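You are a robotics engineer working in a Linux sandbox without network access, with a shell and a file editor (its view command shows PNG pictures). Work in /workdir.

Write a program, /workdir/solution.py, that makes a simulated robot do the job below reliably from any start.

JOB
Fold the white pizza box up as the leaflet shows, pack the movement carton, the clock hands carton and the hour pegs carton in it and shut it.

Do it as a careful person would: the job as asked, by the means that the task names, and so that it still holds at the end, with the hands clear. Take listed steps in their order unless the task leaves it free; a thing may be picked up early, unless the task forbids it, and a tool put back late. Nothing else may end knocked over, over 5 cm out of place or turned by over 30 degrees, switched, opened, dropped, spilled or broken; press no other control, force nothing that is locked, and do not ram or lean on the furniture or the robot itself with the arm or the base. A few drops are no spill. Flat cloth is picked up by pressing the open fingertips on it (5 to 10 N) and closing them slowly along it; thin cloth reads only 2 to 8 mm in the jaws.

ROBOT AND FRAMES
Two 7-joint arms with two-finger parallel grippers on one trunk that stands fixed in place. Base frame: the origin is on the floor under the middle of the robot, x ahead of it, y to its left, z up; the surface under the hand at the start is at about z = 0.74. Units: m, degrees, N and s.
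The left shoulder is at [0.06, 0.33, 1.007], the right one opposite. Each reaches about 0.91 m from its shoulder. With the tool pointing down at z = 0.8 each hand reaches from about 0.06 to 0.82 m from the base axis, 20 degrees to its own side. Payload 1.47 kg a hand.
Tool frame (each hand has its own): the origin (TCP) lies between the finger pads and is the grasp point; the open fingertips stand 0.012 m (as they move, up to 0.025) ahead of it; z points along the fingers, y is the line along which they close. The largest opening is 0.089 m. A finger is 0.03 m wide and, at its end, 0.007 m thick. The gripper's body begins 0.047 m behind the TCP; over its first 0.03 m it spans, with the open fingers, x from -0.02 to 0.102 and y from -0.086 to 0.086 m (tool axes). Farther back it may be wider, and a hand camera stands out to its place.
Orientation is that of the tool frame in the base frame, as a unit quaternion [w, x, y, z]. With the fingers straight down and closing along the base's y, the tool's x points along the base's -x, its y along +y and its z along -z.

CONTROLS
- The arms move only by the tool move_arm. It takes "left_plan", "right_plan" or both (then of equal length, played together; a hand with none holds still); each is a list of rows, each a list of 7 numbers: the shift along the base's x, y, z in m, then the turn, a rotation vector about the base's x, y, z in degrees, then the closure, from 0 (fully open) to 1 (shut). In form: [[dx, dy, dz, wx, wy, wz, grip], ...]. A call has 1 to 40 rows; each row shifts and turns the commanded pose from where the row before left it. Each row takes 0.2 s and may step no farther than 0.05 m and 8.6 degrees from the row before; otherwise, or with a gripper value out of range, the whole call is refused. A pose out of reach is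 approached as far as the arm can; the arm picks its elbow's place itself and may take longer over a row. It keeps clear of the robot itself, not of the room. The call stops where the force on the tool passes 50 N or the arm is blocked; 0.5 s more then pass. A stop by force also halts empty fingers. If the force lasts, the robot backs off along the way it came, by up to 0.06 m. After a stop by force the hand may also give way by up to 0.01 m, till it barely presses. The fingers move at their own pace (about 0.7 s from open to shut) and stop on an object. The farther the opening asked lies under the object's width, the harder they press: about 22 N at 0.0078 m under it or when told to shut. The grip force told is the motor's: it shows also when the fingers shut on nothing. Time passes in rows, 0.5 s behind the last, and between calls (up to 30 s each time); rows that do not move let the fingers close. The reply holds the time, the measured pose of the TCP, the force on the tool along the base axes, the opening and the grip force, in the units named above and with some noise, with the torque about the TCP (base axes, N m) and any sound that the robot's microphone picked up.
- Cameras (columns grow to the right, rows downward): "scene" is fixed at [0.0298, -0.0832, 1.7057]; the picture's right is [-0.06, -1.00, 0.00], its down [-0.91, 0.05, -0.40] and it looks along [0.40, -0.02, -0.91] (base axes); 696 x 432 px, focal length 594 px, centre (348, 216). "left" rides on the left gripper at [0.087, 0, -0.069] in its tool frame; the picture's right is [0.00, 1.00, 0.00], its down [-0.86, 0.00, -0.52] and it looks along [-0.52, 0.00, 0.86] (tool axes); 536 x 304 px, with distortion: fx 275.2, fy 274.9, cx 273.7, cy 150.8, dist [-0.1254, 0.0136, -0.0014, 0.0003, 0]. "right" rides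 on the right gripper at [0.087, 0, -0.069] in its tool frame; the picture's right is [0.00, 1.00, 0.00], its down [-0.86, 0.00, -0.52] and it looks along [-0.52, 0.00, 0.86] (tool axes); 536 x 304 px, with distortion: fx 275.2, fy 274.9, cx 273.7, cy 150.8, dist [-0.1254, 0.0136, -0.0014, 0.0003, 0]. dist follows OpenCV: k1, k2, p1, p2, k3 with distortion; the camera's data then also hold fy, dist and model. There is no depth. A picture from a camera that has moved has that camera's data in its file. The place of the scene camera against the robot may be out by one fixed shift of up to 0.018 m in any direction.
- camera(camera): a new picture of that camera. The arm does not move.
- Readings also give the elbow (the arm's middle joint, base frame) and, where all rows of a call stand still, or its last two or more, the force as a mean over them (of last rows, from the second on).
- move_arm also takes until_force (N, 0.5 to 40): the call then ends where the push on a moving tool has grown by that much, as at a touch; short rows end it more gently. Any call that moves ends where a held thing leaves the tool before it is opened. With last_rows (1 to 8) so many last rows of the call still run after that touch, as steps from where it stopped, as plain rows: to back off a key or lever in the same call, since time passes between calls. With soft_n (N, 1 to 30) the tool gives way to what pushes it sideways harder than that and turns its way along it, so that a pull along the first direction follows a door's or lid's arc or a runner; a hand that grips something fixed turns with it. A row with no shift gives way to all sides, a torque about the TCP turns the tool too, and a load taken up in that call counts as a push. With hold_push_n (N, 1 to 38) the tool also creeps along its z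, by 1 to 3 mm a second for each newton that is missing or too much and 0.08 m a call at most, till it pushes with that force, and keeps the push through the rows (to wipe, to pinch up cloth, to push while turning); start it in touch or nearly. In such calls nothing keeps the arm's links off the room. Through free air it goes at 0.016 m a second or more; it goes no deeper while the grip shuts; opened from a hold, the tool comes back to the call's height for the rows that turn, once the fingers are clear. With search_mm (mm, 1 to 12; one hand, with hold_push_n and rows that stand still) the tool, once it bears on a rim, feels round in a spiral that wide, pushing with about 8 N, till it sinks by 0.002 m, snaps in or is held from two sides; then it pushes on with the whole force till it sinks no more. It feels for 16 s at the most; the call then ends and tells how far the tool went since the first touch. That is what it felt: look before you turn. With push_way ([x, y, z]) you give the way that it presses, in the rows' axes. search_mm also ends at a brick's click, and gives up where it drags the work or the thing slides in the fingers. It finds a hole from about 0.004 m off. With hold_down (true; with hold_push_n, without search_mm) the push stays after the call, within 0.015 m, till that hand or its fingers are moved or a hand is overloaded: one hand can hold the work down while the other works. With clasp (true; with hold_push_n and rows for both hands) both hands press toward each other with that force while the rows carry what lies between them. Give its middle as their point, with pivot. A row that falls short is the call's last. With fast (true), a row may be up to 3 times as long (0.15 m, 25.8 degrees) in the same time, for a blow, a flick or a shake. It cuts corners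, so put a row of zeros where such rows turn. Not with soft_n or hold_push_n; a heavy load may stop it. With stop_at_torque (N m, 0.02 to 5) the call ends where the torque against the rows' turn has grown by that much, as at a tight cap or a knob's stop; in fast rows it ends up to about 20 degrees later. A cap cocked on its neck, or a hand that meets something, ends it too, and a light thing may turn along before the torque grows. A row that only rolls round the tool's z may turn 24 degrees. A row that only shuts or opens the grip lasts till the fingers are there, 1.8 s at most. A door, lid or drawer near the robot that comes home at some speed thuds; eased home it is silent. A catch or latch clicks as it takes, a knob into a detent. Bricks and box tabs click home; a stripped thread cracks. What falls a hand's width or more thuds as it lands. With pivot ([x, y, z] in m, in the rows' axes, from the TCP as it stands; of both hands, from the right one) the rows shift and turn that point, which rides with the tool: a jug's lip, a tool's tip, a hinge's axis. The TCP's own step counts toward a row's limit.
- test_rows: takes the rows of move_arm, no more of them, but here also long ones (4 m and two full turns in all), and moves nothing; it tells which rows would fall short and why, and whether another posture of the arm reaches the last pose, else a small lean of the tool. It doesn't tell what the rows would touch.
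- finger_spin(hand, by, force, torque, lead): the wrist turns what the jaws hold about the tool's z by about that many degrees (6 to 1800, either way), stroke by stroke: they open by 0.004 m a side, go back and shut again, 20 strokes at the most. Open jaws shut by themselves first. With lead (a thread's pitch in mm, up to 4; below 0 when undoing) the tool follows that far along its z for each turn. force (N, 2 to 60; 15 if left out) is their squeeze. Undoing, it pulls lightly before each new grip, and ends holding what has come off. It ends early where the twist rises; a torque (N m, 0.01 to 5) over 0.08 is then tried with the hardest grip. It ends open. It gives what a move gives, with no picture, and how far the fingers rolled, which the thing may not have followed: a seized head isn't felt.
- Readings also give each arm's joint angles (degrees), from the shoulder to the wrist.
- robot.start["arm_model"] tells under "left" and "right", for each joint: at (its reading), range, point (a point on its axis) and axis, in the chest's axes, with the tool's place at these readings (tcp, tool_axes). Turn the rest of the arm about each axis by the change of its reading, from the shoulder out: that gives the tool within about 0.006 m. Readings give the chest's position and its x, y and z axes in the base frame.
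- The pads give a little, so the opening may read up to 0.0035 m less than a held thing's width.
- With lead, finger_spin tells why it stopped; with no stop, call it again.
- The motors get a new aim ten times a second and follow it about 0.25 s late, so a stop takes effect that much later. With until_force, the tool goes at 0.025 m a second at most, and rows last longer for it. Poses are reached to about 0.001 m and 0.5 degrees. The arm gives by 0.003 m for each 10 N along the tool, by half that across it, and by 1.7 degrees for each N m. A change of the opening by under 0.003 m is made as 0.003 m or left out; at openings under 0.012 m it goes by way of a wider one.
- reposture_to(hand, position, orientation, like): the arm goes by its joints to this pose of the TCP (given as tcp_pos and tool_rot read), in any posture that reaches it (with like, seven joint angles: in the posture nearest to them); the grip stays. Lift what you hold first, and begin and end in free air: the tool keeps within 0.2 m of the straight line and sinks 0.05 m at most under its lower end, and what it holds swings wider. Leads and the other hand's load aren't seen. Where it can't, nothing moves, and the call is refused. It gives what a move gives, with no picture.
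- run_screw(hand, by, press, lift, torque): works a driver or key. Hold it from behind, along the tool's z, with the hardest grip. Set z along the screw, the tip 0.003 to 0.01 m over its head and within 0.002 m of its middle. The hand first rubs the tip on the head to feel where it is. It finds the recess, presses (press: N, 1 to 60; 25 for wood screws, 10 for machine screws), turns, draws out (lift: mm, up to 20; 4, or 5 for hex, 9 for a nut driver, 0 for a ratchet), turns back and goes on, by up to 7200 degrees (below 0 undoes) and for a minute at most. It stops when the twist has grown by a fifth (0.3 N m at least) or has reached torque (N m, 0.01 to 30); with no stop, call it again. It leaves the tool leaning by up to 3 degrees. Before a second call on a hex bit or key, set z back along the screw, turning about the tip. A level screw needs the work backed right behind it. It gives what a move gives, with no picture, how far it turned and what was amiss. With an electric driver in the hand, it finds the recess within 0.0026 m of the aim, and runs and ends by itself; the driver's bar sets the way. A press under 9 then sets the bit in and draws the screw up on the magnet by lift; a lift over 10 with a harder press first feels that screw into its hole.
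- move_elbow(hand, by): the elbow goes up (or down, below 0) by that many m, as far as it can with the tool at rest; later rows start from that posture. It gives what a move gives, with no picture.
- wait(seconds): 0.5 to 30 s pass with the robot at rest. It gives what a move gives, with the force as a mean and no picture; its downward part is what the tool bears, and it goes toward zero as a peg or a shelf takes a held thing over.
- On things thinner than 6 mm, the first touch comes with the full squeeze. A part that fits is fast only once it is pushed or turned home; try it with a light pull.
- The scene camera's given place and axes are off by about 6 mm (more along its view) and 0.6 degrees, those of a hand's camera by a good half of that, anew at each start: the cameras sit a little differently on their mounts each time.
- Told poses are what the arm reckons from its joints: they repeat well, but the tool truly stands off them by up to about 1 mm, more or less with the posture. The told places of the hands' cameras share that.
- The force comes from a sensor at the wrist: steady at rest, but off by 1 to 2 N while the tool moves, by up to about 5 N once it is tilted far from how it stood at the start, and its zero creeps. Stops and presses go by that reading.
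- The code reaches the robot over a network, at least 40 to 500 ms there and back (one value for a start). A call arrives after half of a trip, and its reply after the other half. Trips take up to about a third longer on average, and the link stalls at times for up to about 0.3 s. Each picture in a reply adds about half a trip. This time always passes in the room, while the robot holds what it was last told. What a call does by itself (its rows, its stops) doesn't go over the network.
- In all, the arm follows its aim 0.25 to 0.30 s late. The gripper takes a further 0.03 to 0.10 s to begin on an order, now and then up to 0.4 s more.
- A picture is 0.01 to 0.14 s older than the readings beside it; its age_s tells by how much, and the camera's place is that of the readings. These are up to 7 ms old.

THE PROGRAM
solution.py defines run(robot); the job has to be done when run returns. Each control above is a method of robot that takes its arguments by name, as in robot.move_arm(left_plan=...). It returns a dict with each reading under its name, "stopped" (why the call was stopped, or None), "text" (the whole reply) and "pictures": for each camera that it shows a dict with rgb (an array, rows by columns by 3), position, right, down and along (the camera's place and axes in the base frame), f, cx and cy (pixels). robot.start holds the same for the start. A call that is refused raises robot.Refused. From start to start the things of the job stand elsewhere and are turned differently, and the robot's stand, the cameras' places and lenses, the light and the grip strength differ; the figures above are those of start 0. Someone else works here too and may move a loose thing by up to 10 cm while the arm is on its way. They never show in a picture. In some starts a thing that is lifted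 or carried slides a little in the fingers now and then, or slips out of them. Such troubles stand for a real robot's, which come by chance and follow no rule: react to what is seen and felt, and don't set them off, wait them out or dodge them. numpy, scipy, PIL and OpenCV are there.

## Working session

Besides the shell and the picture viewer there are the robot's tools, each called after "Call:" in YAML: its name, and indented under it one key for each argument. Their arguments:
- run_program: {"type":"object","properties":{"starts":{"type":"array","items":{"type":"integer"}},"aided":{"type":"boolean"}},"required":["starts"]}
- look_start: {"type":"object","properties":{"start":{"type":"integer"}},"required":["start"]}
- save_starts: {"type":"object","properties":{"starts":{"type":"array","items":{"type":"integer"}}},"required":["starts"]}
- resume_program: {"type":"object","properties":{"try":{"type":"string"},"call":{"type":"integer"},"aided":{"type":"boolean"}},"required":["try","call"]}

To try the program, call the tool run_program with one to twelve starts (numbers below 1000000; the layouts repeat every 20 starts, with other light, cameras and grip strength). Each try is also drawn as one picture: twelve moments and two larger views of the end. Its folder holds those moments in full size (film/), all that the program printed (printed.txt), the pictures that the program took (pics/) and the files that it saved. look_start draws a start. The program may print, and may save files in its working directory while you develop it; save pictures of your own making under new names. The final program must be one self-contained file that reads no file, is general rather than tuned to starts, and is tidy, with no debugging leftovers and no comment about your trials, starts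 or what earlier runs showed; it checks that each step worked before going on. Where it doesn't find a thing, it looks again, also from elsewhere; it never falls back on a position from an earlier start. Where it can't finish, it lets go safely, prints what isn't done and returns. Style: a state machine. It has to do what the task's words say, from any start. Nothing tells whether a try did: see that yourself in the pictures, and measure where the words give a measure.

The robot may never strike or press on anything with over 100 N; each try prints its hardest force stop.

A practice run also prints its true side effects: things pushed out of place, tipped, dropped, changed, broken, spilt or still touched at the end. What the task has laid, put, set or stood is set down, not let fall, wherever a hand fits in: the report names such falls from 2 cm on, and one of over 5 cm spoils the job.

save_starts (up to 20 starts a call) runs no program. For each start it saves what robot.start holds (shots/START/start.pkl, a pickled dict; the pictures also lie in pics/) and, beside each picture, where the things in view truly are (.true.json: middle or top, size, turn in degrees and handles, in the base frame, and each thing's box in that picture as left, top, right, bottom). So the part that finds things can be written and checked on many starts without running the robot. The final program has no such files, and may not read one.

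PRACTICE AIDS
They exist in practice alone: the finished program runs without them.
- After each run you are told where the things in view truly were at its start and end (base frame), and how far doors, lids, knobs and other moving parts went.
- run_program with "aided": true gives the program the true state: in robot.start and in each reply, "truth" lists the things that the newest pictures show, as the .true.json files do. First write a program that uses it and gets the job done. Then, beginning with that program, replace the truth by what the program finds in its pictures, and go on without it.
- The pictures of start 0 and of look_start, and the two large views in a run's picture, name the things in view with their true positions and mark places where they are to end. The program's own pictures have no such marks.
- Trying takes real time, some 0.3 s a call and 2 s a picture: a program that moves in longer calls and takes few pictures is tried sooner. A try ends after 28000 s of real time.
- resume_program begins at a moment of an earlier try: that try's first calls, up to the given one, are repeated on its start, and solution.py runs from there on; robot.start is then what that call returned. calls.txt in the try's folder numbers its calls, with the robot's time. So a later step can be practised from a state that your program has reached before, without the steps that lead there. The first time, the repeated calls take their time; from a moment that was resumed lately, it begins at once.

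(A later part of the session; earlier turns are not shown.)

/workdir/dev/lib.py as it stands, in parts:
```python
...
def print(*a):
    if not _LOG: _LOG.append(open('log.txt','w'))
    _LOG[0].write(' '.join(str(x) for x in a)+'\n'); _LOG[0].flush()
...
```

```bash
cd /workdir; cat dev/ops.py
```

```text
def drag(g,h,goal,camera,at=(0,0),F=10):
    """drag the blank so that its frame comes to goal (x,y,yaw); tool x along camera (box axes)"""
    R=frame(-Z,camera)
    g.fly(**{h:g.pose((*at,40),R,0)})
    g.go(**{h:g.pose((*at,8),R,0)})
    g.rel(h,(0,0,-15),until_force=3,step=0.003,tag='touch')
    g.go(**{h:g.still(h,2)},hold_push_n=F,tag='press')
    z=g.p[h][2]; g.set_box(*goal); p,Rw,_=g.pose((*at,3),R,0); p[2]=z
    g.go(**{h:(p,Rw,0)},hold_push_n=F,step=0.012,turn=4,tag='drag')
def lean_frame(way,deg,cam):
    return rot(np.cross(Z,way),deg)@frame(-Z,cam)
def hold_on(g,h,at,R,push=V(0,0,0),F=30,fly=True,z=3):
    if fly: g.fly(**{h:g.pose((*at,max(75,z+40)),R,1)})
    g.go(**{h:g.pose((*at,z+12),R,1)})
    g.rel(h,(0,0,-20),until_force=3,step=0.004,tag='touch')
    f=push+Z*F; way=-unit(g.give(h,f))
    g.go(**{h:g.still(h,4)},hold_push_n=float(-f@way),hold_down=True,push_way=g.way(way),tag='hold')
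def scoop_frame(e,cam,phi,twist=0,roll=0):
    b=np.cross(Z,e)
    return rot(Z,twist)@rot(e,roll)@rot(b,phi)@frame(-Z,cam)
def follow(g,h,path,**kw):
    """play the nominal path as steps from wherever the hand is aimed now"""
    g.p[h],g.R[h]=path[0][0],path[0][1]
    return g.go(**{h:path[1:]},**kw)

def scoop(g,h,H,e,L,cam,lean=20,F=7,l0=5):
    """raise the flap with hinge point H, outward way e and length L to 36 degrees; gives the hinge as felt"""
    gr=0.3; w=88.8*(1-gr)/2; b=np.cross(Z,e)
    s=np.sign(frame(-Z,cam)[:,1]@e); k=np.sign(cam@b)
    A=(15*k,s*w,0); B=(-15*k,s*w,0)
    R=scoop_frame(e,cam,l0,8)
    g.fly(**{h:g.pose(H+e*(L+6)+Z*25,R,gr,A)})
    g.go(**{h:g.pose(H+e*(L+4)+Z*4,R,gr,A)})
    g.rel(h,(0,0,-15),until_force=2,step=0.002,tag='touch table')
    kw=dict(hold_push_n=F,push_way=g.way(-e))
    sink=max(0,g.give(h,e*F+Z*0.5)[2]); print('   sink',round(sink,2))
    g.go(**{h:g.about(h,A,np.eye(3),-Z*sink,2)+g.about(h,A,np.eye(3),-Z*sink,1)*2},tag='press',**kw)
    g.go(**{h:g.about(h,B,rot(e,11),(0,0,0.5),6)},tag='roll',**kw)
    g.go(**{h:g.about(h,A,rot(Z,-12),(0,0,0),4)},tag='twist',**kw)
    def corner(t):
        a=math.radians(t); return H+e*(L*math.cos(a)+1.5*math.sin(a))+Z*(1.5+L*math.sin(a)-1.5*math.cos(a))
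    t0=math.degrees(5.1/L)
    def at(t):
        phi=np.interp(t,(t0,30),(l0,lean)); f=np.interp(t,(t0,30),(1,0)); d=np.interp(t,(t0,36),(4.5,6))
        R=scoop_frame(e,cam,phi,-4*f,11*f)
        return g.pose(corner(t)+R[:,2]*d,R,gr,B)
    follow(g,h,[at(t) for t in np.linspace(t0,36,11)],tag='up',**kw)
    tip=g.tip(h,(0,s*w,0)); want=corner(36)+scoop_frame(e,cam,lean)[:,2]*6
    print('   felt offset',tip-want)
    if g.force(h)@e<2: raise Stop('flap lost')
    return H+e*((tip-want)@e)+b*((tip-H)@b)
def arc_pose(g,H,e,L,cam,t,lean,gr,h=None):
    """outer pad's tip bears on the flap at t degrees"""
    w=88.8*(1-gr)/2; s=np.sign(frame(-Z,cam)[:,1]@e); a=math.radians(t)
    d=e*math.cos(a)+Z*math.sin(a); n=Z*math.cos(a)-e*math.sin(a)
    R=scoop_frame(e,cam,lean); P=H+Z*1.5-n*1.5
    if h: P=P+g.give(h,n*np.interp(t,(36,125),(6,4.5)))
    k=np.interp(t,(36,90-lean),(6,11))
    tip=P+d*L+R[:,2]*k if t<90-lean else P+d*(L-11)
    return g.pose(tip,R,gr,(0,s*w,0)),tip
def arc(g,h,H,e,L,cam,t0,top,lean=20,g0=0.3):
    ts=np.linspace(t0,top,int((top-t0)/8)+2)[1:]
    gr=lambda t: float(np.interp(t,(70,115),(g0,0.7)))
    g.go(**{h:[arc_pose(g,H,e,L,cam,t,lean,gr(t),h)[0] for t in ts]},tag=f'arc {top}')
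    s=np.sign(frame(-Z,cam)[:,1]@e); tip=g.tip(h,(0,s*g.r[h+'_width']*500,0))-H-Z*1.5
    t=math.degrees(math.atan2(tip[2],tip@e)+math.asin(1.5/math.hypot(tip[2],tip@e)))
    print('   reckoned angle',round(t,1)); return t
def fold(g,h,name,H,e,L,cam,top,hold=4,lean=12):
    H=scoop(g,h,H,e,L,cam,lean=lean)
    arc(g,h,H,e,L,cam,36,top,lean); g.wait(hold,hands=[h]); g.ang(name)
    g.off(h,e*15+Z*45); return g.ang(name)[0]
def carry(g,h,H,e,cam,t,goal,r=20):
    R=scoop_frame(e,cam,90-t)
    P=lambda r,gr,lift=0: g.pose(H+Z*(1.5+lift)-R[:,2]*r,R,gr)
    g.fly(**{h:P(75,0.6)}); g.go(**{h:P(r,0.6)},step=0.02); g.go(**{h:P(r,1)},tag='pinch')
    up=P(r,1,2); g.set_box(*goal)
    g.go(**{h:[up,P(r,1,2),P(r,1,0.5)]},step=0.015,turn=4,tag='carry')
    g.go(**{h:P(r,0.6,0.5)},tag='open'); g.go(**{h:P(80,0.6)})
def ear(g,h,su,sv,side,cam,top=155,hold=3,lean=None):
    R=frame(-Z,cam) if lean is None else lean_frame(*lean,cam)
    H=V(su*(96.5+25*math.cos(math.radians(side))),sv*88,0)
    def at(t,z=20):
        a=math.radians(t); d=sv*Y*math.cos(a)-su*X*math.sin(a); n=-su*X*math.cos(a)-sv*Y*math.sin(a)
        k=15*abs(n@R[:,0])+7*abs(n@R[:,1])
        return g.pose(H+38*d-(k+1.5)*n+Z*z,R,1)
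    g.fly(**{h:at(-22,80)}); g.go(**{h:at(-22)},step=0.03)
    g.go(**{h:[at(t) for t in np.linspace(-10,top,14)]},tag='ear'); g.wait(hold,hands=[h])
    name=('left' if su>0 else 'right')+(' front' if sv>0 else ' back')+' ear'
    g.ang(name,cams=['scene'])
    g.go(**{h:[at(t) for t in np.linspace(top,95,5)]+[at(95,80)]},tag='back'); g.ang(name,cams=['scene'])
def chain(t1,t2,t3,rho,out=1.5):
    """point on the inner wall's outer face"""
    a1,a2,a3=np.radians([t1,t1+t2,t1+t2+t3]); D=lambda a:V(0,math.cos(a),math.sin(a))
    return V(0,91.5,1.5)+49*D(a1)+7.1*D(a2)+rho*D(a3)+out*D(a3-np.pi/2)
def knee_pose(g,cam,t1,k,lam,gr,over,twist=0,roll=0,x=0,u=0):
    """outer pad on the inner wall: front wall at t1, fold k"""
    k3=min(k/2,12); ab=t1+k; R=scoop_frame(Y,cam,lam,twist,roll); s=np.sign(R[:,1]@Y)
    c=chain(t1,k-k3,k3,45)+R[:,2]*over if ab<90-lam else chain(t1,k-k3,k3,45-over)
    return g.pose(c+X*u,R,gr,(x,s*44.4*(1-gr),0))
def wall_pose(g,cam,t1,lam,gr,over,u=0):
    """outer pad on the front wall's top fold"""
    R=scoop_frame(Y,cam,lam); s=np.sign(R[:,1]@Y); a=math.radians(t1)
    d=V(0,math.cos(a),math.sin(a)); P=V(u,91.5,1.5)+1.5*V(0,d[2],-d[1])
    c=P+49*d+R[:,2]*over if t1<90-lam else P+(49-over)*d
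    return g.pose(c,R,gr,(0,s*44.4*(1-gr),0))
def roll_pose(g,cam,al,lam,t1=92,rho=34,u=0):
    R=scoop_frame(Y,cam,lam); s=np.sign(R[:,1]@Y); k=al-t1; k2=min(k-10,90)
    i=chain(t1,k2,k-k2,rho)+X*u; w=(92-i[1])/math.cos(math.radians(lam)); gr=1-w/88.8
    return g.pose(i,R,gr,(0,-s*w/2,0))
def press_pose(g,H,e,L,cam,t,lam=0,over=10):
    """closed fingers bear on the flap's outer face at t degrees"""
    R=scoop_frame(e,cam,lam); s=np.sign(R[:,1]@e); a=math.radians(t)
    d=e*math.cos(a)+Z*math.sin(a); n=Z*math.cos(a)-e*math.sin(a); P=H+Z*1.5-n*1.5
    c=P+d*L+R[:,2]*over if t<90-lam else P+d*(L-over)
    return g.pose(c,R,1,(0,-s*7,0))
def reckon(g,h,H,e,cam,lam=0):
    s=np.sign(scoop_frame(e,cam,lam)[:,1]@e); c=g.tip(h,(0,-s*7,0))-H-Z*1.5
    return math.degrees(math.atan2(c[2],c@e)+math.asin(1.5/math.hypot(c[2],c@e)))%360
def press(g,h,H,e,L,cam,t0,goal,hold=4,over=8,first=135,Fmax=30,approach=True,name=None):
    R=frame(-Z,cam); P=lambda t: press_pose(g,H,e,L,cam,t,0,over)
    if approach:
        p0=P(t0); g.fly(**{h:(p0[0]+Z*0.045,R,1)}); g.go(**{h:p0})
        g.go(**{h:[P(t) for t in np.linspace(t0,first,9)[1:]]},tag=f'press {first}')
    for i in range(7):
        t=reckon(g,h,H,e,cam); print('   reckoned',round(t,1))
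        if t>goal-1.5 or g.force(h)[2]>Fmax: break
        p=np.array(g.r[h+'_tcp_pos']); want=P(min(goal+1,t+9))[0]
        g.go(**{h:(want+(g.p[h]-p),R,1)},step=0.003,tag='more')
    a=math.radians(t); n=Z*math.cos(a)-e*math.sin(a); f=-g.force(h)@n
    if f>7: g.go(**{h:(np.array(g.r[h+'_tcp_pos'])+g.B@g.give(h,n*7)/1000,R,1)},tag='ease')
    g.wait(hold,hands=[h]); print('   reckoned',round(reckon(g,h,H,e,cam),1))
    if name: g.ang(name)
    g.off(h,(0,0,60),step=0.012)
def ear(g,h,su,sv,side,cam,top=155,hold=3,z=8,t0=-45):
    R=frame(-Z,cam); H=V(su*(96.5+z*math.cos(math.radians(side))),sv*88,0)
    def at(t,z=z):
        a=math.radians(t); d=sv*Y*math.cos(a)-su*X*math.sin(a); n=-su*X*math.cos(a)-sv*Y*math.sin(a)
        k=15*abs(n@R[:,0])+7*abs(n@R[:,1])
        return g.pose(H+36*d-(k+1.5)*n+Z*z,R,1)
    g.fly(**{h:at(t0,75)}); g.go(**{h:at(t0)},step=0.03)
    g.go(**{h:[at(t) for t in np.linspace(t0,top,15)[1:]]},tag='ear'); g.wait(hold,hands=[h])
    g.go(**{h:[at(t) for t in np.linspace(top,70,5)[1:]]+[at(70,75)]},tag='back')
def precrease(g,h,cam):
    gr=0.3; e=Y; H=V(-15*np.sign(cam@X),91.5,0); L=101.1; F=7; l0=8
    w=88.8*(1-gr)/2; b=np.cross(Z,e)
    s=np.sign(frame(-Z,cam)[:,1]@e); k=np.sign(cam@b)
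    A=(15*k,s*w,0); B=(-15*k,s*w,0)
    R=scoop_frame(e,cam,l0,8)
    g.fly(**{h:g.pose(H+e*(L+6)+Z*25,R,gr,A)})
    g.go(**{h:g.pose(H+e*(L+4)+Z*4,R,gr,A)})
    g.rel(h,(0,0,-15),until_force=2,step=0.002,tag='touch table')
    kw=dict(hold_push_n=F,push_way=g.way(-e))
    sink=max(0,g.give(h,e*F+Z*0.5)[2])
    g.go(**{h:g.about(h,A,np.eye(3),-Z*sink,2)+g.about(h,A,np.eye(3),-Z*sink,1)*2},tag='press',**kw)
    g.go(**{h:g.about(h,B,rot(e,11),(0,0,0.5),6)},tag='roll',**kw)
    g.go(**{h:g.about(h,A,rot(Z,-12),(0,0,0),4)},tag='twist',**kw)
    def P(t1,kn,lam,over,f=0): return knee_pose(g,cam,t1,kn,lam,gr,over,-4*f,11*f,-15*k)
    path=[P(np.interp(f,(0,1),(11,1)),np.interp(f,(0,1),(14,6)),np.interp(f,(0,1),(5,8)),np.interp(f,(0,1),(6,4.5)),f) for f in np.linspace(1,0,7)]
    follow(g,h,path,tag='up',**kw)
    T=np.array([(11,14,5,6),(16,25,2,6),(20,37,0,6),(23,50,-3,7),(32,65,-3,10),(55,55,0,12),(88,48,0,12)],float)
    g.go(**{h:[knee_pose(g,cam,*(a+(b-a)*f)[:3],gr,(a+(b-a)*f)[3]) for a,b in zip(T,T[1:]) for f in (0.33,0.67,1)]},tag='crease')
    g.wait(1.5,hands=[h]); g.ang('front wall',cams=['scene'])
    g.go(**{h:[knee_pose(g,cam,t,k,0,gr,12) for t,k in ((75,40),(60,30),(45,22))]}); g.off(h,(0,20,40))
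def push_pose(g,cam,t1,k,rho,lam=0):
    R=scoop_frame(Y,cam,lam); s=np.sign(R[:,1]@Y)
    ab=t1+k; k2=min(k-10,90); c=chain(t1,k2,k-k2,rho) if ab>90 else chain(t1,k2,k-k2,45)-Z*(45-rho)
    f=np.interp(ab+lam,(176,184),(7,-7))
    return g.pose(c,R,1,(0,-s*f,0))
def jaw_pose(g,cam,al,lam,rho=36,t1=90,k2=82,shut=False,up=0):
    R=scoop_frame(Y,cam,lam); s=np.sign(R[:,1]@Y); k=al-t1; k2=min(k*0.65,k2)
    i=chain(t1,k2,k-k2,rho)+Z*up; n=s*R[:,1]
    w=(93.3-i[1])/n[1] if lam>=0 else (V(0,93.3,50)-i)@n
    p,Rw,_=g.pose(i,R,1-w/88.8,(0,-s*w/2,0))
    return p,Rw,1 if shut else 1-w/88.8

def raise_flap(g,h,name,H,e,L,cam,goal=165,top=100,Fmax=15):
    H=scoop(g,h,H,e,L,cam,lean=12,l0=8)
    arc(g,h,H,e,L,cam,36,top,12); g.wait(1,hands=[h])
    g.off(h,e*15+Z*45); t,=g.ang(name)
    press(g,h,H,e,L,cam,15,goal,Fmax=Fmax,name=name); return g.ang(name)[0]
def scoop(g,h,H,e,L,cam,lean=12,F=10,l0=3.5,gr=0.1,ro=7,tw=5):
    w=88.8*(1-gr)/2; b=np.cross(Z,e)
    s=np.sign(frame(-Z,cam)[:,1]@e); k=np.sign(cam@b)
    A=(15*k,s*w,0); B=(-15*k,s*w,0)
    R=scoop_frame(e,cam,l0,tw)
    g.fly(**{h:g.pose(H+b*15+e*(L+6)+Z*25,R,gr,A)})
    g.go(**{h:g.pose(H+b*15+e*(L+4)+Z*4,R,gr,A)})
    g.rel(h,(0,0,-15),until_force=2,step=0.002,tag='touch table')
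    kw=dict(hold_push_n=F,push_way=g.way(-e))
    sink=max(0,g.give(h,e*F+Z*0.5)[2]); print('   sink',round(sink,2))
    g.go(**{h:g.about(h,A,np.eye(3),-Z*sink,2)+g.about(h,A,np.eye(3),-Z*sink,1)*4},tag='press',**kw)
    g.go(**{h:g.about(h,B,rot(e,ro),(0,0,0.3),4)},tag='roll',**kw)
    g.go(**{h:g.about(h,A,rot(Z,-tw-3),(0,0,0),3)},tag='twist',**kw)
    def corner(t):
        a=math.radians(t); return H+e*(L*math.cos(a)+1.5*math.sin(a))+Z*(1.5+L*math.sin(a)-1.5*math.cos(a))
    t0=math.degrees(3.2/L)
    def at(t):
        phi=np.interp(t,(t0,22),(l0,lean)); f=np.interp(t,(t0,30),(1,0)); d=np.interp(t,(t0,36),(3,6))
        R=scoop_frame(e,cam,phi,-3*f,ro*f)
        return g.pose(corner(t)+R[:,2]*d,R,gr,B)
    follow(g,h,[at(t) for t in np.linspace(t0,36,11)],tag='up',**kw)
    tip=g.tip(h,(0,s*g.r[h+'_width']*500,0)); want=corner(36)+scoop_frame(e,cam,lean)[:,2]*6
    print('   felt offset',tip-want)
    if g.force(h)@e<2: raise Stop('flap lost')
    return H+b*((tip-H)@b)
def raise_flap(g,h,name,H,e,L,cam,goal=165,top=100,Fmax=15):
    H=scoop(g,h,H,e,L,cam); g.ang(name,cams=[h])
    arc(g,h,H,e,L,cam,36,top,12,0.1); g.wait(1,hands=[h])
    g.off(h,e*15+Z*45); t,=g.ang(name,cams=[h])
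    press(g,h,H,e,L,cam,15,goal,Fmax=Fmax,name=name); return g.ang(name,cams=[h])[0]
def pack(g,h,name,wd,ht,spot,under=3):
    t=g.T[name]; c=g.toB(np.array(t['centre'])); a=math.radians(t['yaw']); d=g.B.T@V(math.cos(a),math.sin(a),0); d*=np.sign(d@Y)
    print(t); R=frame(-Z,d); op=1-(wd+16)/88.8; sh=1-(wd-under)/88.8; z=12+3
    g.fly(**{h:g.pose((c[0],c[1],90),R,op)}); p=g.pose((c[0],c[1],z),R,sh)
    g.go(**{h:(p[0],p[1],op)},step=0.02); g.go(**{h:[p]*3},tag='grip'); print('   grip force',g.r[h+'_grasp_force'])
    g.off(h,(0,0,75),tag='lift'); R=frame(-Z,Y)
    g.go(**{h:g.pose((*spot,85),R,sh)}); g.go(**{h:g.pose((*spot,12),R,sh)},step=0.02)
    g.rel(h,(0,0,-10),until_force=2,step=0.003,tag='set'); g.rel(h,(0,0,0),g=1-(wd+12)/88.8); g.off(h,(0,0,80))
def lidpt(t1,t2,rho,out=1.5):
    D=lambda a:V(0,-math.cos(math.radians(a)),math.sin(math.radians(a)))
    return V(0,-91.6,1.5)+49.1*D(t1)+rho*D(t1+t2)+out*D(t1+t2-90)
def lid_pose(g,cam,t1,t2,lam,gr,over,tw=0,ro=0,x=0,u=0):
    e=-Y; R=scoop_frame(e,cam,lam,tw,ro); s=np.sign(R[:,1]@e)
    c=lidpt(t1,t2,174.8)+R[:,2]*over if t1+t2<90-lam else lidpt(t1,t2,174.8-over)
    return g.pose(c+X*u,R,gr,(x,s*44.4*(1-gr),0))
def lid_scoop(g,h,cam,F=5,l0=5,gr=0.25,ro=9,tw=5):
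    e=-Y; H=V(0,-91.6,0); L=224
    w=88.8*(1-gr)/2; b=np.cross(Z,e)
    s=np.sign(frame(-Z,cam)[:,1]@e); k=np.sign(cam@b)
    A=(15*k,s*w,0); B=(-15*k,s*w,0)
    R=scoop_frame(e,cam,l0,tw)
    g.fly(**{h:g.pose(H+b*15+e*(L+6)+Z*65,R,gr,A)})
    g.go(**{h:g.pose(H+b*15+e*(L+4)+Z*4,R,gr,A)},step=0.02)
    g.rel(h,(0,0,-15),until_force=2,step=0.002,tag='touch table')
    kw=dict(hold_push_n=F,push_way=g.way(-e))
    g.go(**{h:g.still(h,6)},tag='press',**kw)
    g.go(**{h:g.about(h,B,rot(e,ro),(0,0,0.3),4)},tag='roll',**kw)
    g.go(**{h:g.about(h,A,rot(Z,-tw-3),(0,0,0),3)},tag='twist',**kw); g.ang('lid',cams=[h])
    def at(t):
        f=np.interp(t,(1.2,15),(1,0))
        return lid_pose(g,cam,t*0.57,t*0.43,np.interp(t,(1.2,12),(l0,15)),gr,np.interp(t,(1.2,35),(4,7)),-3*f,ro*f,-15*k)
    follow(g,h,[at(t) for t in np.linspace(1.2,35,14)],tag='up',**kw); g.ang('lid','back wall')
def flappt(t1,t2,t3,d):
    D=lambda a:V(0,-math.cos(math.radians(a)),math.sin(math.radians(a)))
    return lidpt(t1,t2,173.3,0)+d*D(t1+t2+t3)+1.5*D(t1+t2+t3-90)
def span_pose(g,cam,a,b):
    """pad tips at a (back) and b (front)"""
    d=b-a; w=np.linalg.norm(d); lam=math.degrees(math.atan2(d[2],d[1]))
    return g.pose((a+b)/2,scoop_frame(-Y,cam,lam),1-w/88.8)
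def lid_up(g,h,cam):
    lid_scoop(g,h,cam)
    T=np.array([(20,15,7,15),(45,15,12,15),(72,15,20,15),(90,20,25,15),(90,40,28,15)],float)
    g.go(right=[lid_pose(g,cam,c[0],c[1],c[3],0.25,c[2]) for a,b in zip(T,T[1:]) for c in np.linspace(a,b,6)[1:]],tag='lid up')
    g.off('left',(0,30,30)); g.fly(left=g.pose((0,420,250),frame(-Z,X),1))
    g.go(right=[lid_pose(g,cam,90,t,15,0.25,28) for t in np.linspace(40,62,5)[1:]],tag='lid down'); g.ang('lid','back wall')
def lid_frame(cam,lam,tw=0,ro=0): return rot(X,lam)@rot(Z,tw)@rot(-Y,ro)@frame(-Z,cam)
def lid_pose(g,cam,t1,t2,lam,gr,over,tw=0,ro=0,x=0,u=0):
    e=-Y; R=lid_frame(cam,lam,tw,ro); s=np.sign(R[:,1]@e)
    c=lidpt(t1,t2,174.8)+R[:,2]*over if t1+t2<90-lam else lidpt(t1,t2,174.8-over)
    return g.pose(c+X*u,R,gr,(x,s*44.4*(1-gr),0))
def lid_scoop(g,h,cam,F=5,l0=25,gr=0.25,ro=15,tw=5,sg=-1):
    e=-Y; H=V(0,-91.6,0); L=224
    w=88.8*(1-gr)/2; b=np.cross(Z,e)*sg; ro*=sg; tw*=sg
    s=np.sign(frame(-Z,cam)[:,1]@e); k=np.sign(cam@b)
    A=(15*k,s*w,0); B=(-15*k,s*w,0)
    R=lid_frame(cam,l0,tw,-tw/2)
    g.fly(**{h:g.pose(H+b*15+e*(L+22)+Z*65,R,gr,A)})
    g.go(**{h:[g.pose(H+b*15+e*(L+22)+Z*7,R,gr,A),g.pose(H+b*15+e*(L+6)+Z*7,R,gr,A)]},step=0.02)
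    g.rel(h,(0,0,-15),until_force=2,step=0.002,tag='touch table')
    kw=dict(hold_push_n=F,push_way=g.way(-e))
    g.go(**{h:g.still(h,7)},tag='press',**kw)
    R1=lid_frame(cam,l0,tw,ro); R2=lid_frame(cam,l0,-3*sg,ro)
    g.go(**{h:g.about(h,A,R1@R.T,(0,0,10),6)},tag='roll',**kw); g.ang('lid',cams=[h])
    g.go(**{h:g.about(h,A,R2@R1.T,(0,0,0),3)},tag='twist',**kw); g.ang('lid',cams=[h])
    def at(t):
        f=np.interp(t,(2.6,20),(1,0))
        return lid_pose(g,cam,t*0.57,t*0.43,np.interp(t,(15,35),(l0,15)),gr,np.interp(t,(2.6,35),(5,8)),-3*f*sg,ro*f,-15*k)
    follow(g,h,[at(t) for t in np.linspace(2.6,35,14)],tag='up',**kw); g.ang('lid','back wall')
def pad_pose(g,cam,c,lam,w,side=-1):
    """tip edge of the pad on the given v side at c"""
    R=lid_frame(cam,lam); s=np.sign(R[:,1]@Y)*side
    return g.pose(c,R,1-w/88.8,(0,s*w/2,0))
def split(phi):
    t2=min(0.43*phi,15) if phi<105 else phi-90
    return phi-t2,t2
def lid_hook(g,h,cam,top=62):
    w=60
    def P(phi,d=22,th=58,out=0):
        return pad_pose(g,cam,flappt(*split(phi),th,d)-Y*out,float(np.interp(phi,(0,35),(32,5))),w)
    p=P(0,out=18); g.fly(**{h:(p[0]+Z*0.07,p[1],p[2])}); g.go(**{h:p},step=0.02)
    g.go(**{h:P(0)},step=0.006,tag='under')
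    g.go(**{h:[P(f) for f in np.linspace(0,top,16)[1:]]},tag='hook'); g.ang('lid','back wall')
    g.go(**{h:[P(f) for f in np.linspace(top,14,8)[1:]]},tag='back'); g.ang('lid','back wall')
def lid_push(g,h,cam,end,w=66):
    def P(phi):
        return lid_pose(g,cam,*split(phi),float(np.interp(phi,(25,60),(27,15))),1-w/88.8,float(np.interp(phi,(14,90,130),(10,15,26))))
    g.go(**{h:[P(f) for f in np.linspace(14,end,22)]},tag='push'); g.wait(3,hands=('left','right')); g.ang('lid','back wall')
    g.go(**{h:[P(f) for f in np.linspace(end,55,10)[1:]]},tag='back'); g.off(h,(0,-40,50))
def split(phi):
    t2=min(0.43*phi,14) if phi<104 else phi-90
    return phi-t2,t2
def lid_hook(g,h,cam,top=100):
    w=60
    def P(phi,d=22,th=58,out=0):
        return pad_pose(g,cam,flappt(*split(phi),th,d)-Y*out,float(np.interp(phi,(0,35),(32,5))),w)
    p=P(0,out=18); g.fly(**{h:(p[0]+Z*0.07,p[1],p[2])}); g.go(**{h:p},step=0.02)
    g.go(**{h:P(0)},step=0.006,tag='under')
    g.go(**{h:[P(f) for f in np.linspace(0,top,22)[1:]]},tag='hook'); g.wait(3,hands=[h]); g.ang('lid','back wall')
    g.go(**{h:[P(f) for f in np.linspace(top,14,12)[1:]]},tag='back'); g.ang('lid','back wall')
def span2(g,cam,t2,b,w=80,t1=90):
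    rho=np.linspace(60,170,221); A=np.array([lidpt(t1,t2,r) for r in rho])
    a=A[np.argmin(abs(np.linalg.norm(A-b,axis=1)-w))]
    d=b-a; lam=math.degrees(math.atan2(d[2],d[1]))
    return g.pose((a+b)/2,lid_frame(cam,lam),1-w/88.8)
def edge_pose(g,t1,t2,lam,over):
    R=lean_frame(-Y,lam,-Y)
    c=lidpt(t1,t2,174.8)+R[:,2]*over if t1+t2<90-lam else lidpt(t1,t2,174.8-over)
    return g.pose(c,R,1,(-15,0,0))
def lid_push2(g,h):
    P=lambda phi: edge_pose(g,*split(phi),float(np.interp(phi,(40,90),(42,30))),float(np.interp(phi,(20,70,127),(16,20,25))))
    g.fly(**{h:edge_pose(g,*split(24),42,-25)}); g.go(**{h:P(24)},step=0.02)
    g.go(**{h:[P(f) for f in np.linspace(24,127,22)[1:]]},tag='push'); g.ang('lid','back wall')
def tuck_pose(g,cam,t2,t3,d=24,w=56):
    b=flappt(90,t2,t3,d); A=np.array([lidpt(90,t2,r) for r in np.linspace(60,170,221)])
    e=b-A[np.argmin(abs(np.linalg.norm(A-b,axis=1)-w))]
    return pad_pose(g,cam,b,min(-12,math.degrees(math.atan2(e[2],e[1]))),w,1)
```

```bash
cd /workdir; for n in 036 037 038 039 045 046 047 051 052 054 057 061 063; do echo "=== $n"; sed -n '/^def main/,$p' runs/${n}_start0/solution.py; done; cat dev/rect.py dev/sheet.py dev/mk.sh dev/last.sh; cat dev/poses.json | tr -d ' \n'
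```

```text
=== 036
def main(robot):
    g=Rig(robot); g.retruth(); h='right'; cam=-Y; H=V(96.5,0,0); e=X
    N=('left side','left front ear','left back ear')
    P=lambda t: press_pose(g,H,e,49.1,cam,t,0,8)
    R=frame(-Z,cam)
    g.go(right=g.pose((130,0,80),R,1)); g.go(right=g.pose((130,0,40),R,1))
    g.go(right=[P(t) for t in np.linspace(70,135,9)],tag='135'); g.ang(*N)
    for t in (142,149,156,163,170,177):
        g.go(right=P(t),step=0.003,tag=str(t)); a=g.ang(*N)
        if a[0] is not None and a[0]>151 or g.force(h)[2]>33: break
    g.wait(3,hands=[h]); g.ang(*N)
    g.go(right=[P(t) for t in np.linspace(t,70,9)[1:]]); g.ang(*N)
=== 037
def main(robot):
    g=Rig(robot); g.retruth()
    press(g,'right',V(96.5,0,0),X,49.1,-Y,60,153); g.ang('left side')
    ear(g,'right',1,1,88,-Y); g.ang('left side'); ear(g,'right',1,-1,88,-Y); g.ang('left side')
    g.fly(right=g.pose((100,-200,120),frame(-Z,-Y),1))
    g.off('left',(0,0,80)); g.fly(left=g.pose((-60,200,150),frame(-Z,-X),1)); g.fly(left=g.pose((-100,200,150),frame(-Z,Y),1))
    hold_on(g,'right',(15,-30),lean_frame(V(1,-1,0),25,V(1,1,0)),F=20)
    press(g,'left',V(-96.5,0,0),-X,49.1,Y,60,153); g.ang('right side')
    ear(g,'left',-1,-1,88,Y); g.ang('right side'); ear(g,'left',-1,1,88,Y); g.ang('right side'); g.retruth()
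=== 038
def main(robot):
    g=Rig(robot); g.retruth(); h='right'; cam=-Y; H=V(96.5,0,0); e=X
    P=lambda t: press_pose(g,H,e,49.1,cam,t,0,8)
    for t in (150,135,120,105,95,85,70):
        g.go(right=P(t),step=0.004,tag=str(t)); g.ang('left side',cams=['scene'])
    g.wait(5,hands=[h]); g.ang('left side',cams=['scene'])
    g.go(right=[P(t) for t in (80,90,100,110)]); g.go(right=[P(t) for t in (100,90,80,70)]); g.ang('left side',cams=['scene'])
=== 039
def main(robot):
    g=Rig(robot); g.retruth()
    press(g,'right',V(96.5,0,0),X,49.1,-Y,60,152,approach=False); t,=g.ang('left side')
    ear(g,'right',1,-1,t,-Y); t,=g.ang('left side')
    g.off('left',(0,0,80)); g.fly(left=g.pose((-60,200,150),frame(-Z,-X),1))
    carry(g,'right',V(96.5,0,0),X,-Y,t,(0.42,-0.16,5)); g.fly(right=g.pose((100,-100,150),frame(-Z,-Y),1),left=g.pose((-100,200,150),frame(-Z,Y),1)); g.retruth()
    hold_on(g,'right',(15,0),lean_frame(V(1,-0.7,0),25,V(0.7,1,0)),F=20)
    press(g,'left',V(-96.5,0,0),-X,49.1,Y,60,152); t,=g.ang('right side')
    ear(g,'left',-1,1,t,Y); t,=g.ang('right side')
    g.fly(left=g.pose((-50,220,150),frame(-Z,Y),1)); g.off('right',(0,0,80)); g.fly(right=g.pose((0,-200,150),frame(-Z,X),1),left=g.pose((0,200,150),frame(-Z,X),1))
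    hold_on(g,'left',(0,50),lean_frame(Y,20,X),F=15)
    ear(g,'right',-1,-1,t,-Y); t,=g.ang('right side')
    g.fly(right=g.pose((0,-200,150),frame(-Z,X),1)); g.off('left',(0,0,80)); g.fly(left=g.pose((80,200,150),frame(-Z,Y),1))
    hold_on(g,'right',(0,-55),lean_frame(-Y,20,X),-3*Y)
    ear(g,'left',1,1,t,Y); g.retruth()
=== 045
def main(robot):
    g=Rig(robot); g.retruth(); h='left'; cam=X
    N=('front wall','wall top','inner wall')
    p=wall_pose(g,cam,40,15,0.25,8)
    g.go(left=(p[0]+Z*0.07,p[1],p[2])); g.go(left=p)
    g.go(left=[wall_pose(g,cam,t,15,0.25,np.interp(t,(50,89),(8,5))) for t in np.linspace(46,89,8)],tag='wall')
    g.go(left=[wall_pose(g,cam,89,15,gr,5) for gr in (0.33,0.41,0.48,0.48)],tag='narrow')
    lam=lambda a: np.interp(a,(180,215,245),(15,5,-12))
    for a0,a1 in ((180,220),(220,245)):
        g.go(left=[jaw_pose(g,cam,a,lam(a)) for a in np.linspace(a0,a1,9)[1:]],tag=f'roll {a1}'); g.ang(*N)
    for a in (255,270):
        g.go(left=[jaw_pose(g,cam,a,-12,k2=72,shut=a==270)]*3,tag=f'pinch {a}'); g.ang(*N)
    g.wait(1.5); g.ang(*N)
    p=jaw_pose(g,cam,270,-12,k2=72,shut=True,up=-6)
    g.go(left=[p]*2,tag='down'); g.ang(*N)
    g.go(left=[(p[0]+Z*0.003,p[1],0.6)]*2,tag='open'); g.ang(*N); g.off(h,(0,-5,80)); g.ang(*N); g.look('left')
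=== 046
def main(robot):
    g=Rig(robot); g.set_box(0.417,-0.1512,5.65); h='left'; cam=X
    N=('front wall','wall top','inner wall')
    P=lambda lam,v,z,gr: g.pose((0,v,z),scoop_frame(Y,cam,lam),gr)
    g.go(left=P(-4,87.5,70,0.65)); g.go(left=P(-4,87.5,9,0.65),step=0.02)
    g.go(left=[P(-4,88.5,9,1)]*2,tag='pinch'); g.ang(*N); print(g.r['text'][:1500])
    g.wait(2,hands=[h]); g.ang(*N)
    g.go(left=[P(-4,88.5,9,0.65)]*2,tag='open'); g.ang(*N); g.off(h,(0,-5,100)); g.ang(*N); g.look('left')
=== 047
def main(robot):
    g=Rig(robot); g.set_box(0.417,-0.1512,5.65); h='left'; cam=X
    N=('front wall','wall top','inner wall')
    P=lambda lam,v,z,gr: g.pose((0,v,z),scoop_frame(Y,cam,lam),gr)
    g.go(left=P(0,84,80,1)); g.go(left=P(0,84,62,1),step=0.02)
    g.rel(h,(0,0,-15),until_force=3,step=0.003,tag='touch')
    for F in (8,15,25,35):
        g.go(left=g.still(h,6),hold_push_n=F,tag=f'press {F}'); print([k for k in g.r if not k.startswith(('left_','right_'))]); g.ang(*N)
    g.off(h,(0,0,80)); g.ang(*N); g.look('left')
=== 051
def main(robot):
    g=Rig(robot); g.set_box(0.4284,-0.0696,0.27)
    raise_flap(g,'right','right lid wing',V(-92,-250,0),-X,39,-Y)
    g.fly(right=g.pose((0,-340,120),frame(-Z,X),0.1)); g.off('left',(0,0,60))
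    hold_on(g,'left',(0,-175),lean_frame(Y,25,X),-3*Y)
    g.retruth()
    raise_flap(g,'right','lid flap',V(0,-314,0),-Y,40,X)
=== 052
def main(robot):
    g=Rig(robot); g.set_box(0.4224,-0.0656,0.3)
    g.fly(right=g.pose((80,-280,140),frame(-Z,-Y),0.1)); g.off('left',(0,0,90))
    carry(g,'left',V(0,88,0),Y,X,90,(0.375,-0.066,0),r=25); g.retruth()
    hold_on(g,'left',(-30,-180),lean_frame(V(-0.4,1,0),25,X),-3*X)
    raise_flap(g,'right','left lid wing',V(92,-245,0),X,39,-Y,goal=172)
    g.fly(right=g.pose((60,-330,200),frame(-Z,X),0.1)); g.off('left',(0,0,90)); g.fly(left=g.pose((100,230,200),frame(-Z,Y),0)); g.look('left'); g.retruth()
    pack(g,'left','clock hands carton',32,16,(-55,0))
    pack(g,'left','movement carton',58,22,(25,37))
    pack(g,'left','hour pegs carton',42,18,(25,-35))
    g.fly(left=g.pose((0,150,200),frame(-Z,-Y),0)); g.look('left')
=== 054
def main(robot):
    g=Rig(robot); g.set_box(0.4224,-0.0656,0.3)
    g.fly(right=g.pose((80,-280,140),frame(-Z,-Y),0.1)); g.off('left',(0,0,90))
    carry(g,'left',V(0,88,0),Y,X,90,(0.375,-0.066,0),r=25); g.retruth()
    hold_on(g,'left',(-30,-180),lean_frame(V(-0.4,1,0),25,X),-3*X)
    raise_flap(g,'right','left lid wing',V(92,-245,0),X,39,-Y,goal=163)
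    g.fly(right=g.pose((60,-330,200),frame(-Z,X),0.1)); g.off('left',(0,0,90)); g.retruth()
    hold_on(g,'left',(0,84),lean_frame(Y,30,X),F=15,z=56)
    h='right'; cam=X; N=('lid','back wall','lid flap')
    lid_up(g,h,cam); g.retruth()
    def P(t1,t2,t3,d=27,lift=0): return span_pose(g,cam,lidpt(90,t2,146.8)+Z*lift,flappt(t1,t2,t3,d))
    g.go(right=[P(90,62,45)]*2,tag='span'); g.ang(*N)
    g.go(right=[P(90,62,t) for t in (52,60,68,75)],tag='bend'); g.ang(*N)
    g.go(right=[P(90,62,t) for t in (82,90,97,104)],tag='bend'); g.ang(*N)
    g.go(right=[P(90,t,104) for t in (66,70,73,76)],tag='down'); g.ang(*N)
    g.go(right=[P(90,t,104) for t in (77.5,79,80)],tag='down'); g.ang(*N)
    g.go(right=(g.p[h]+g.B@V(0,0.008,0.012),g.R[h],g.g[h]-0.2),tag='let go'); g.off(h,(0,0,50)); g.ang(*N)
    R=frame(-Z,cam); g.go(right=g.pose((0,55,120),R,1)); g.go(right=g.pose((0,55,90),R,1))
    g.go(right=g.pose((0,60,52),R,1),step=0.008,tag='press'); g.ang(*N); g.wait(4,hands=[h]); g.off(h,(0,0,100),step=0.02); g.ang(*N)
    g.wait(20,hands=[h]); g.ang(*N); g.look('right')
=== 057
def main(robot):
    g=Rig(robot); g.set_box(0.3762,-0.0622,-1.22)
    hold_on(g,'left',(-22,55),lean_frame(Y,18,Y),F=14)
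    lid_hook(g,'right',X); lid_push(g,'right',X,128)
    g.fly(right=g.pose((0,-380,200),frame(-Z,-Y),0))
    g.off('left',(0,20,70)); g.ang('lid','back wall','lid flap'); g.retruth()
=== 061
def main(robot):
    g=Rig(robot); g.set_box(0.3762,-0.0600,-1.21); h='left'; cam=X; N=('lid','back wall','lid flap')
    g.go(right=[pad_pose(g,X,flappt(*split(f),58,22),5,60) for f in np.linspace(100,40,8)[1:]],tag='back'); g.off('right',(0,0,60)); g.ang(*N)
    g.off('right',(0,-130,0)); g.fly(right=g.pose((0,-380,170),lean_frame(-Y,42,-Y),1)); lid_push2(g,'right')
    g.off('left',(0,22,68),step=0.02); g.fly(left=g.pose((0,200,200),lean_frame(Y,15,X),0.4)); g.retruth()
    g.go(right=[edge_pose(g,90,t,32,174.8-(90/math.sin(math.radians(t)))) for t in np.linspace(37,68,12)[1:]],tag='down',step=0.01); g.ang(*N); g.retruth()
    w=50
    F=lambda t2,t3,d=24,up=0,lam=-15,w=50: pad_pose(g,cam,flappt(90,t2,t3,d)+Z*up,lam,w,1)
    g.go(left=F(68,53,up=25)); g.go(left=F(68,58),step=0.006,tag='on flap'); g.ang(*N)
    R=lean_frame(-Y,12,-Y); S=lambda v,z: g.pose((0,v,z),R,0.1,(-15,0,0))
    g.off('right',(0,-20,20),step=0.01,tag='off'); g.ang(*N)
    g.go(right=S(-135,80)); g.go(right=S(-118,8)); g.go(right=S(-94,7),step=0.005,tag='stop'); g.retruth()
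=== 063
def main(robot):
    g=Rig(robot); g.set_box(0.377,-0.0494,-1.38); h='left'; cam=X; N=('lid','back wall','lid flap')
    T=lambda t2,t3,d=24: tuck_pose(g,cam,t2,t3,d)
    g.go(left=[T(a,b) for a,b in np.linspace((68,56),(73,100),9)],tag='bend'); g.ang(*N)
    g.go(left=[T(a,b) for a,b in np.linspace((73,100),(75,120),5)[1:]],tag='bend'); g.ang(*N)
    g.go(left=[T(a,b) for a,b in np.linspace((75,120),(80,118),5)[1:]],tag='down'); g.ang(*N); g.look('left')
    g.off(h,(0,16,3),step=0.004,tag='let go'); g.ang(*N); g.off(h,(0,0,60),step=0.01); g.ang(*N)
    g.wait(5,hands=[h]); g.ang(*N); g.look('left')
    R=frame(-Z,cam); g.go(left=g.pose((0,55,150),R,1)); g.go(left=g.pose((0,55,88),R,1))
    for z in (76,68,60,55,52): g.go(left=g.pose((0,60,z),R,1),step=0.004,tag='press')
    g.ang(*N); g.wait(3,hands=[h]); g.off(h,(0,0,100),step=0.02); g.off('right',(0,-40,60)); g.ang(*N)
    g.wait(20,hands=[h]); g.ang(*N); g.look('left')
import json,numpy as np,cv2,pickle
def project(cam,P):
    d=P-np.asarray(cam['position'])
    z=d@np.asarray(cam['along']); x=d@np.asarray(cam['right'])/z; y=d@np.asarray(cam['down'])/z
    if 'dist' in cam:
        k1,k2,p1,p2,k3=cam['dist']; r2=x*x+y*y; g=1+k1*r2+k2*r2*r2+k3*r2**3
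        x,y=x*g+2*p1*x*y+p2*(r2+2*x*x), y*g+p1*(r2+2*y*y)+2*p2*x*y
    return np.stack([cam['cx']+cam['f']*x, cam['cy']+cam.get('fy',cam['f'])*y],-1)
def rect(cam,pose,res=0.0005,z=0.743,U=(-0.17,0.17),V=(0.23,-0.39)):
    # picture: columns = -v , rows = -u
    v=np.arange(V[0],V[1],-res); u=np.arange(U[1],U[0],-res)
    vv,uu=np.meshgrid(v,u); a=np.radians(pose[2])
    P=np.stack([pose[0]+uu*np.cos(a)-vv*np.sin(a),pose[1]+uu*np.sin(a)+vv*np.cos(a),uu*0+z],-1)
    m=project(cam,P).astype(np.float32)
    return cv2.remap(cam['rgb'],m[...,0],m[...,1],cv2.INTER_CUBIC)
if __name__=='__main__':
    poses=json.load(open('dev/poses.json'))
    ref=None;acc=[]
    for i in [0,2,4,8,11,17,18,10]:
        s=pickle.load(open(f'shots/{i}/start.pkl','rb'))
        im=rect(s['pictures']['scene'],poses[str(i)])
        g=cv2.cvtColor(im,cv2.COLOR_RGB2LAB).astype(np.float32)
        f=im[...,2].astype(np.float32); f/=f[300:400,300:500].mean()
        fb=cv2.GaussianBlur(f,(0,0),3)
        if ref is None: ref=fb; acc.append(f); continue
        W=np.eye(2,3,dtype=np.float32)
        mask=np.zeros(f.shape,np.uint8); mask[60:,:]=255
        _,W=cv2.findTransformECC(cv2.GaussianBlur(ref,(0,0),8),cv2.GaussianBlur(fb,(0,0),8),W,cv2.MOTION_TRANSLATION,(3,200,1e-6),mask,1)
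        _,W=cv2.findTransformECC(ref,fb,W,cv2.MOTION_AFFINE,(3,200,1e-6),mask,1)
        print(i,W.round(3).tolist())
        acc.append(cv2.warpAffine(f,W,f.shape[::-1],flags=cv2.INTER_LINEAR|cv2.WARP_INVERSE_MAP))
    m=np.median(acc,0)
    out=cv2.cvtColor(np.clip(m*200,0,255).astype(np.uint8),cv2.COLOR_GRAY2BGR)
    cv2.imwrite('v/a.png',out)
import sys,glob,cv2,numpy as np
# sheet.py out cols scale files...
out,cols,sc=sys.argv[1],int(sys.argv[2]),float(sys.argv[3]); fs=sys.argv[4:]
im=[]
for f in fs:
    crop=None
    if ':' in f: f,c=f.split(':'); crop=list(map(int,c.split(',')))
    a=cv2.imread(f)
    if crop: a=a[crop[1]:crop[3],crop[0]:crop[2]]
    a=cv2.resize(a,None,fx=sc,fy=sc,interpolation=cv2.INTER_CUBIC if sc>1 else cv2.INTER_AREA); cv2.putText(a,f.split('/')[-1][:-4],(3,12),0,0.4,(0,255,255),1); im.append(a)
H=max(a.shape[0] for a in im); W=max(a.shape[1] for a in im); rows=(len(im)+cols-1)//cols
S=np.zeros((rows*H,cols*W,3),np.uint8)
for i,a in enumerate(im): S[i//cols*H:i//cols*H+a.shape[0],i%cols*W:i%cols*W+a.shape[1]]=a
cv2.imwrite(out,S)
#!/bin/bash
cd /workdir; cat dev/lib.py "$@" > solution.py
#!/bin/bash
cd /workdir; d=$(ls -d runs/* | tail -1); echo $d; date; cat $(find $d -name log.txt) | sed "s/'\([lr][bf]e\|[lr]s\|iw\|wt\|fw\)': [0-9.]*,\? \?//g" | cut -c1-${1:-220}
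{"0":[0.423,-0.136,6.461810062498777],"1":[0.459,-0.158,-1.5795784413267593],"2":[0.492,-0.262,1.9556937652190884],"3":[0.421,-0.148,-1.9561629971152357],"4":[0.416,-0.17,-7.375449531547306],"5":[0.43,-0.136,-27.066827652350383],"6":[0.524,-0.078,6.167183151238089],"7":[0.448,-0.137,8.641124499827109],"8":[0.497,-0.107,-5.0322007759193434],"9":[0.546,-0.247,-28.32663743282664],"10":[0.416,-0.118,-10.830368130802352],"11":[0.477,-0.269,-18.21076707657977],"12":[0.428,-0.166,-0.6551484159517428],"13":[0.504,-0.232,1.4895802319302225],"14":[0.498,-0.304,4.085653104296584],"15":[0.448,-0.061,-19.497734388152455],"16":[0.485,-0.228,-16.674650187742618],"17":[0.472,-0.173,10.632026188065952],"18":[0.429,-0.141,-2.9844830618848124],"19":[0.515,-0.295,12.623102430368581]}
```

View /workdir/start0/pics/000_scene.png

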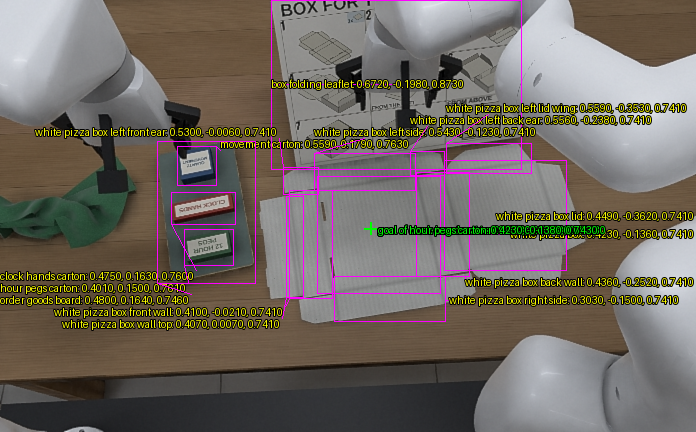

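```bash
cd /workdir; python3 - <<'E'
import json,glob
P=json.load(open('dev/poses.json'))
for i in range(20):
    T={}
    for f in glob.glob(f'shots/{i}/pics/*.true.json'):
        d=json.load(open(f)); d=d if isinstance(d,list) else d.get('things',d)
        for t in d: T[t['name']]=t
    o=lambda n:(lambda t:f"({t['centre'][0]*1000:.0f},{t['centre'][1]*1000:.0f},{t['centre'][2]*1000:.0f}|{t.get('yaw',0):.0f})")(T[n]) if n in T else None
    print(i,o('white pizza box'),round(P[str(i)][2]),'board',o('order goods board'),'leaf',o('box folding leaflet'),[T[n]['size'] for n in ('movement carton','clock hands carton','hour pegs carton') if n in T] if i<3 else '', [n for n in T if 'pizza' not in n and 'carton' not in n and n not in('order goods board','box folding leaflet')])
E
ls runs/047_start0/pics runs/054_start0/pics runs/063_start0/pics runs/052_start0/pics | head -80; python3 -c "
import pickle;s=pickle.load(open('/workdir/shots/0/start.pkl','rb'));print(s.keys());print(s['arm_model']['left'])"
```

```text
0 (423,-136,741|-174) 6 board (480,164,746|100) leaf (672,-198,873|-84) [[0.058, 0.058, 0.022], [0.105, 0.032, 0.016], [0.075, 0.042, 0.018]] []
1 (459,-158,741|178) -2 board (486,144,746|-103) leaf None [[0.058, 0.058, 0.022], [0.105, 0.032, 0.016], [0.075, 0.042, 0.018]] ['green cloth']
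2 (492,-262,741|-178) 2 board (460,80,746|9) leaf None [[0.058, 0.058, 0.022], [0.105, 0.032, 0.016], [0.075, 0.042, 0.018]] []
3 (421,-148,741|178) -2 board (466,194,746|92) leaf (683,-167,873|-87)  []
4 (416,-170,741|173) -7 board (474,111,746|83) leaf (696,-288,873|-87)  []
5 (430,-136,741|153) -27 board (432,175,746|-95) leaf None  []
6 (524,-78,741|-174) 6 board (533,225,746|-88) leaf None  []
7 (448,-137,741|-171) 9 board (448,190,746|72) leaf None  []
8 (497,-107,741|175) -5 board (551,253,746|-89) leaf None  ['green cloth']
9 (546,-247,741|152) -28 board (572,62,746|78) leaf None  []
10 (416,-118,741|169) -11 board None leaf (686,-278,873|-92)  []
11 (477,-269,741|162) -18 board (513,140,746|88) leaf None  []
12 (428,-166,741|179) -1 board (438,140,746|-90) leaf None  ['green cloth']
13 (504,-232,741|-179) 1 board (481,88,746|81) leaf None  ['green cloth']
14 (498,-304,741|-176) 4 board (460,88,746|-104) leaf None  []
15 (448,-61,741|161) -19 board None leaf (727,-63,873|-92)  []
16 (485,-228,741|163) -17 board (513,87,746|86) leaf None  []
17 (472,-173,741|-169) 11 board (446,148,746|-109) leaf None  ['green cloth']
18 (429,-141,741|177) -3 board (438,190,746|-90) leaf (708,-217,873|-93)  []
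19 (515,-295,741|-167) 13 board (543,40,746|107) leaf None  ['green cloth']
runs/047_start0/pics:
255_left.json
255_left.png
261_scene.json
261_scene.png
263_scene.json
263_scene.png
265_scene.json
265_scene.png
267_scene.json
267_scene.png
269_scene.json
269_scene.png
270_left.json
270_left.png

runs/052_start0/pics:
346_right.json
346_right.png
356_scene.json
356_scene.png
368_right.json
368_right.png
373_right.json
373_right.png
383_scene.json
383_scene.png
385_right.json
385_right.png
389_left.json
389_left.png
390_scene.json
390_scene.png
420_left.json
420_left.png

runs/054_start0/pics:
335_right.json
335_right.png
344_scene.json
344_scene.png
356_right.json
356_right.png
361_right.json
361_right.png
370_scene.json
370_scene.png
372_right.json
372_right.png
375_scene.json
375_scene.png
386_right.json
386_right.png
388_scene.json
388_scene.png
393_scene.json
393_scene.png
394_scene.json
394_scene.png
396_scene.json
396_scene.png
397_left.json
397_left.png
398_right.json
398_right.png
400_scene.json
400_scene.png
401_left.json
401_left.png
402_right.json
402_right.png
404_scene.json
404_scene.png
405_left.json
405_left.png
406_right.json
406_right.png

runs/063_start0/pics:
419_scene.json
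dict_keys(['stopped', 'text', 'time', 'left_tcp_pos', 'left_tool_rot', 'left_force', 'left_ft_torque', 'left_width', 'left_grasp_force', 'left_joint angles', 'left_elbow', 'right_tcp_pos', 'right_tool_rot', 'right_force', 'right_ft_torque', 'right_width', 'right_grasp_force', 'right_joint angles', 'right_elbow', 'chest position', 'chest axes', 'pictures', 'arm_model'])
{'at': [39.6, -15.36, -14.35, 119.13, -3.92, 75.75, -153.31], 'range': [[-175.0, 175.0], [-116.0, 118.0], [-175.0, 175.0], [-3.0, 181.0], [-175.0, 175.0], [-95.0, 178.0], [-175.0, 175.0]], 'point': [[0.06, 0.33, 0.0], [0.06, 0.33, 0.0], [0.0002, 0.3795, 0.2825], [0.0463, 0.3582, 0.296], [0.3622, 0.2053, 0.287], [0.3622, 0.2053, 0.287], [0.4302, 0.1711, 0.19]], 'axis': [[0.0, 0.0, -1.0], [0.6374, 0.7705, 0.0], [0.2041, -0.1688, -0.9643], [0.4333, 0.8988, -0.0657], [-0.8661, 0.4355, 0.2452], [0.4493, 0.8934, 0.0006], [-0.001, -0.0001, 1.0]], 'slides': [False, False, False, False, False, False, False], 'tcp': [0.4304, 0.1711, 0.0402], 'tool_axes': [[-1.0, 0.0002, -0.001], [0.0002, 1.0, 0.0001], [0.001, 0.0001, -1.0]]}
```

```bash
cd /workdir; python3 dev/sheet.py v/a.png 3 1 runs/047_start0/pics/255_left.png runs/047_start0/pics/270_left.png runs/052_start0/pics/{346_right,368_right,373_right,385_right,389_left,420_left}.png runs/054_start0/pics/{356_right,361_right,372_right,406_right}.png; python3 dev/sheet.py v/b.png 2 1.2 runs/052_start0/pics/{356,383,390}_scene.png runs/054_start0/pics/375_scene.png
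```

```text
(no output)
```

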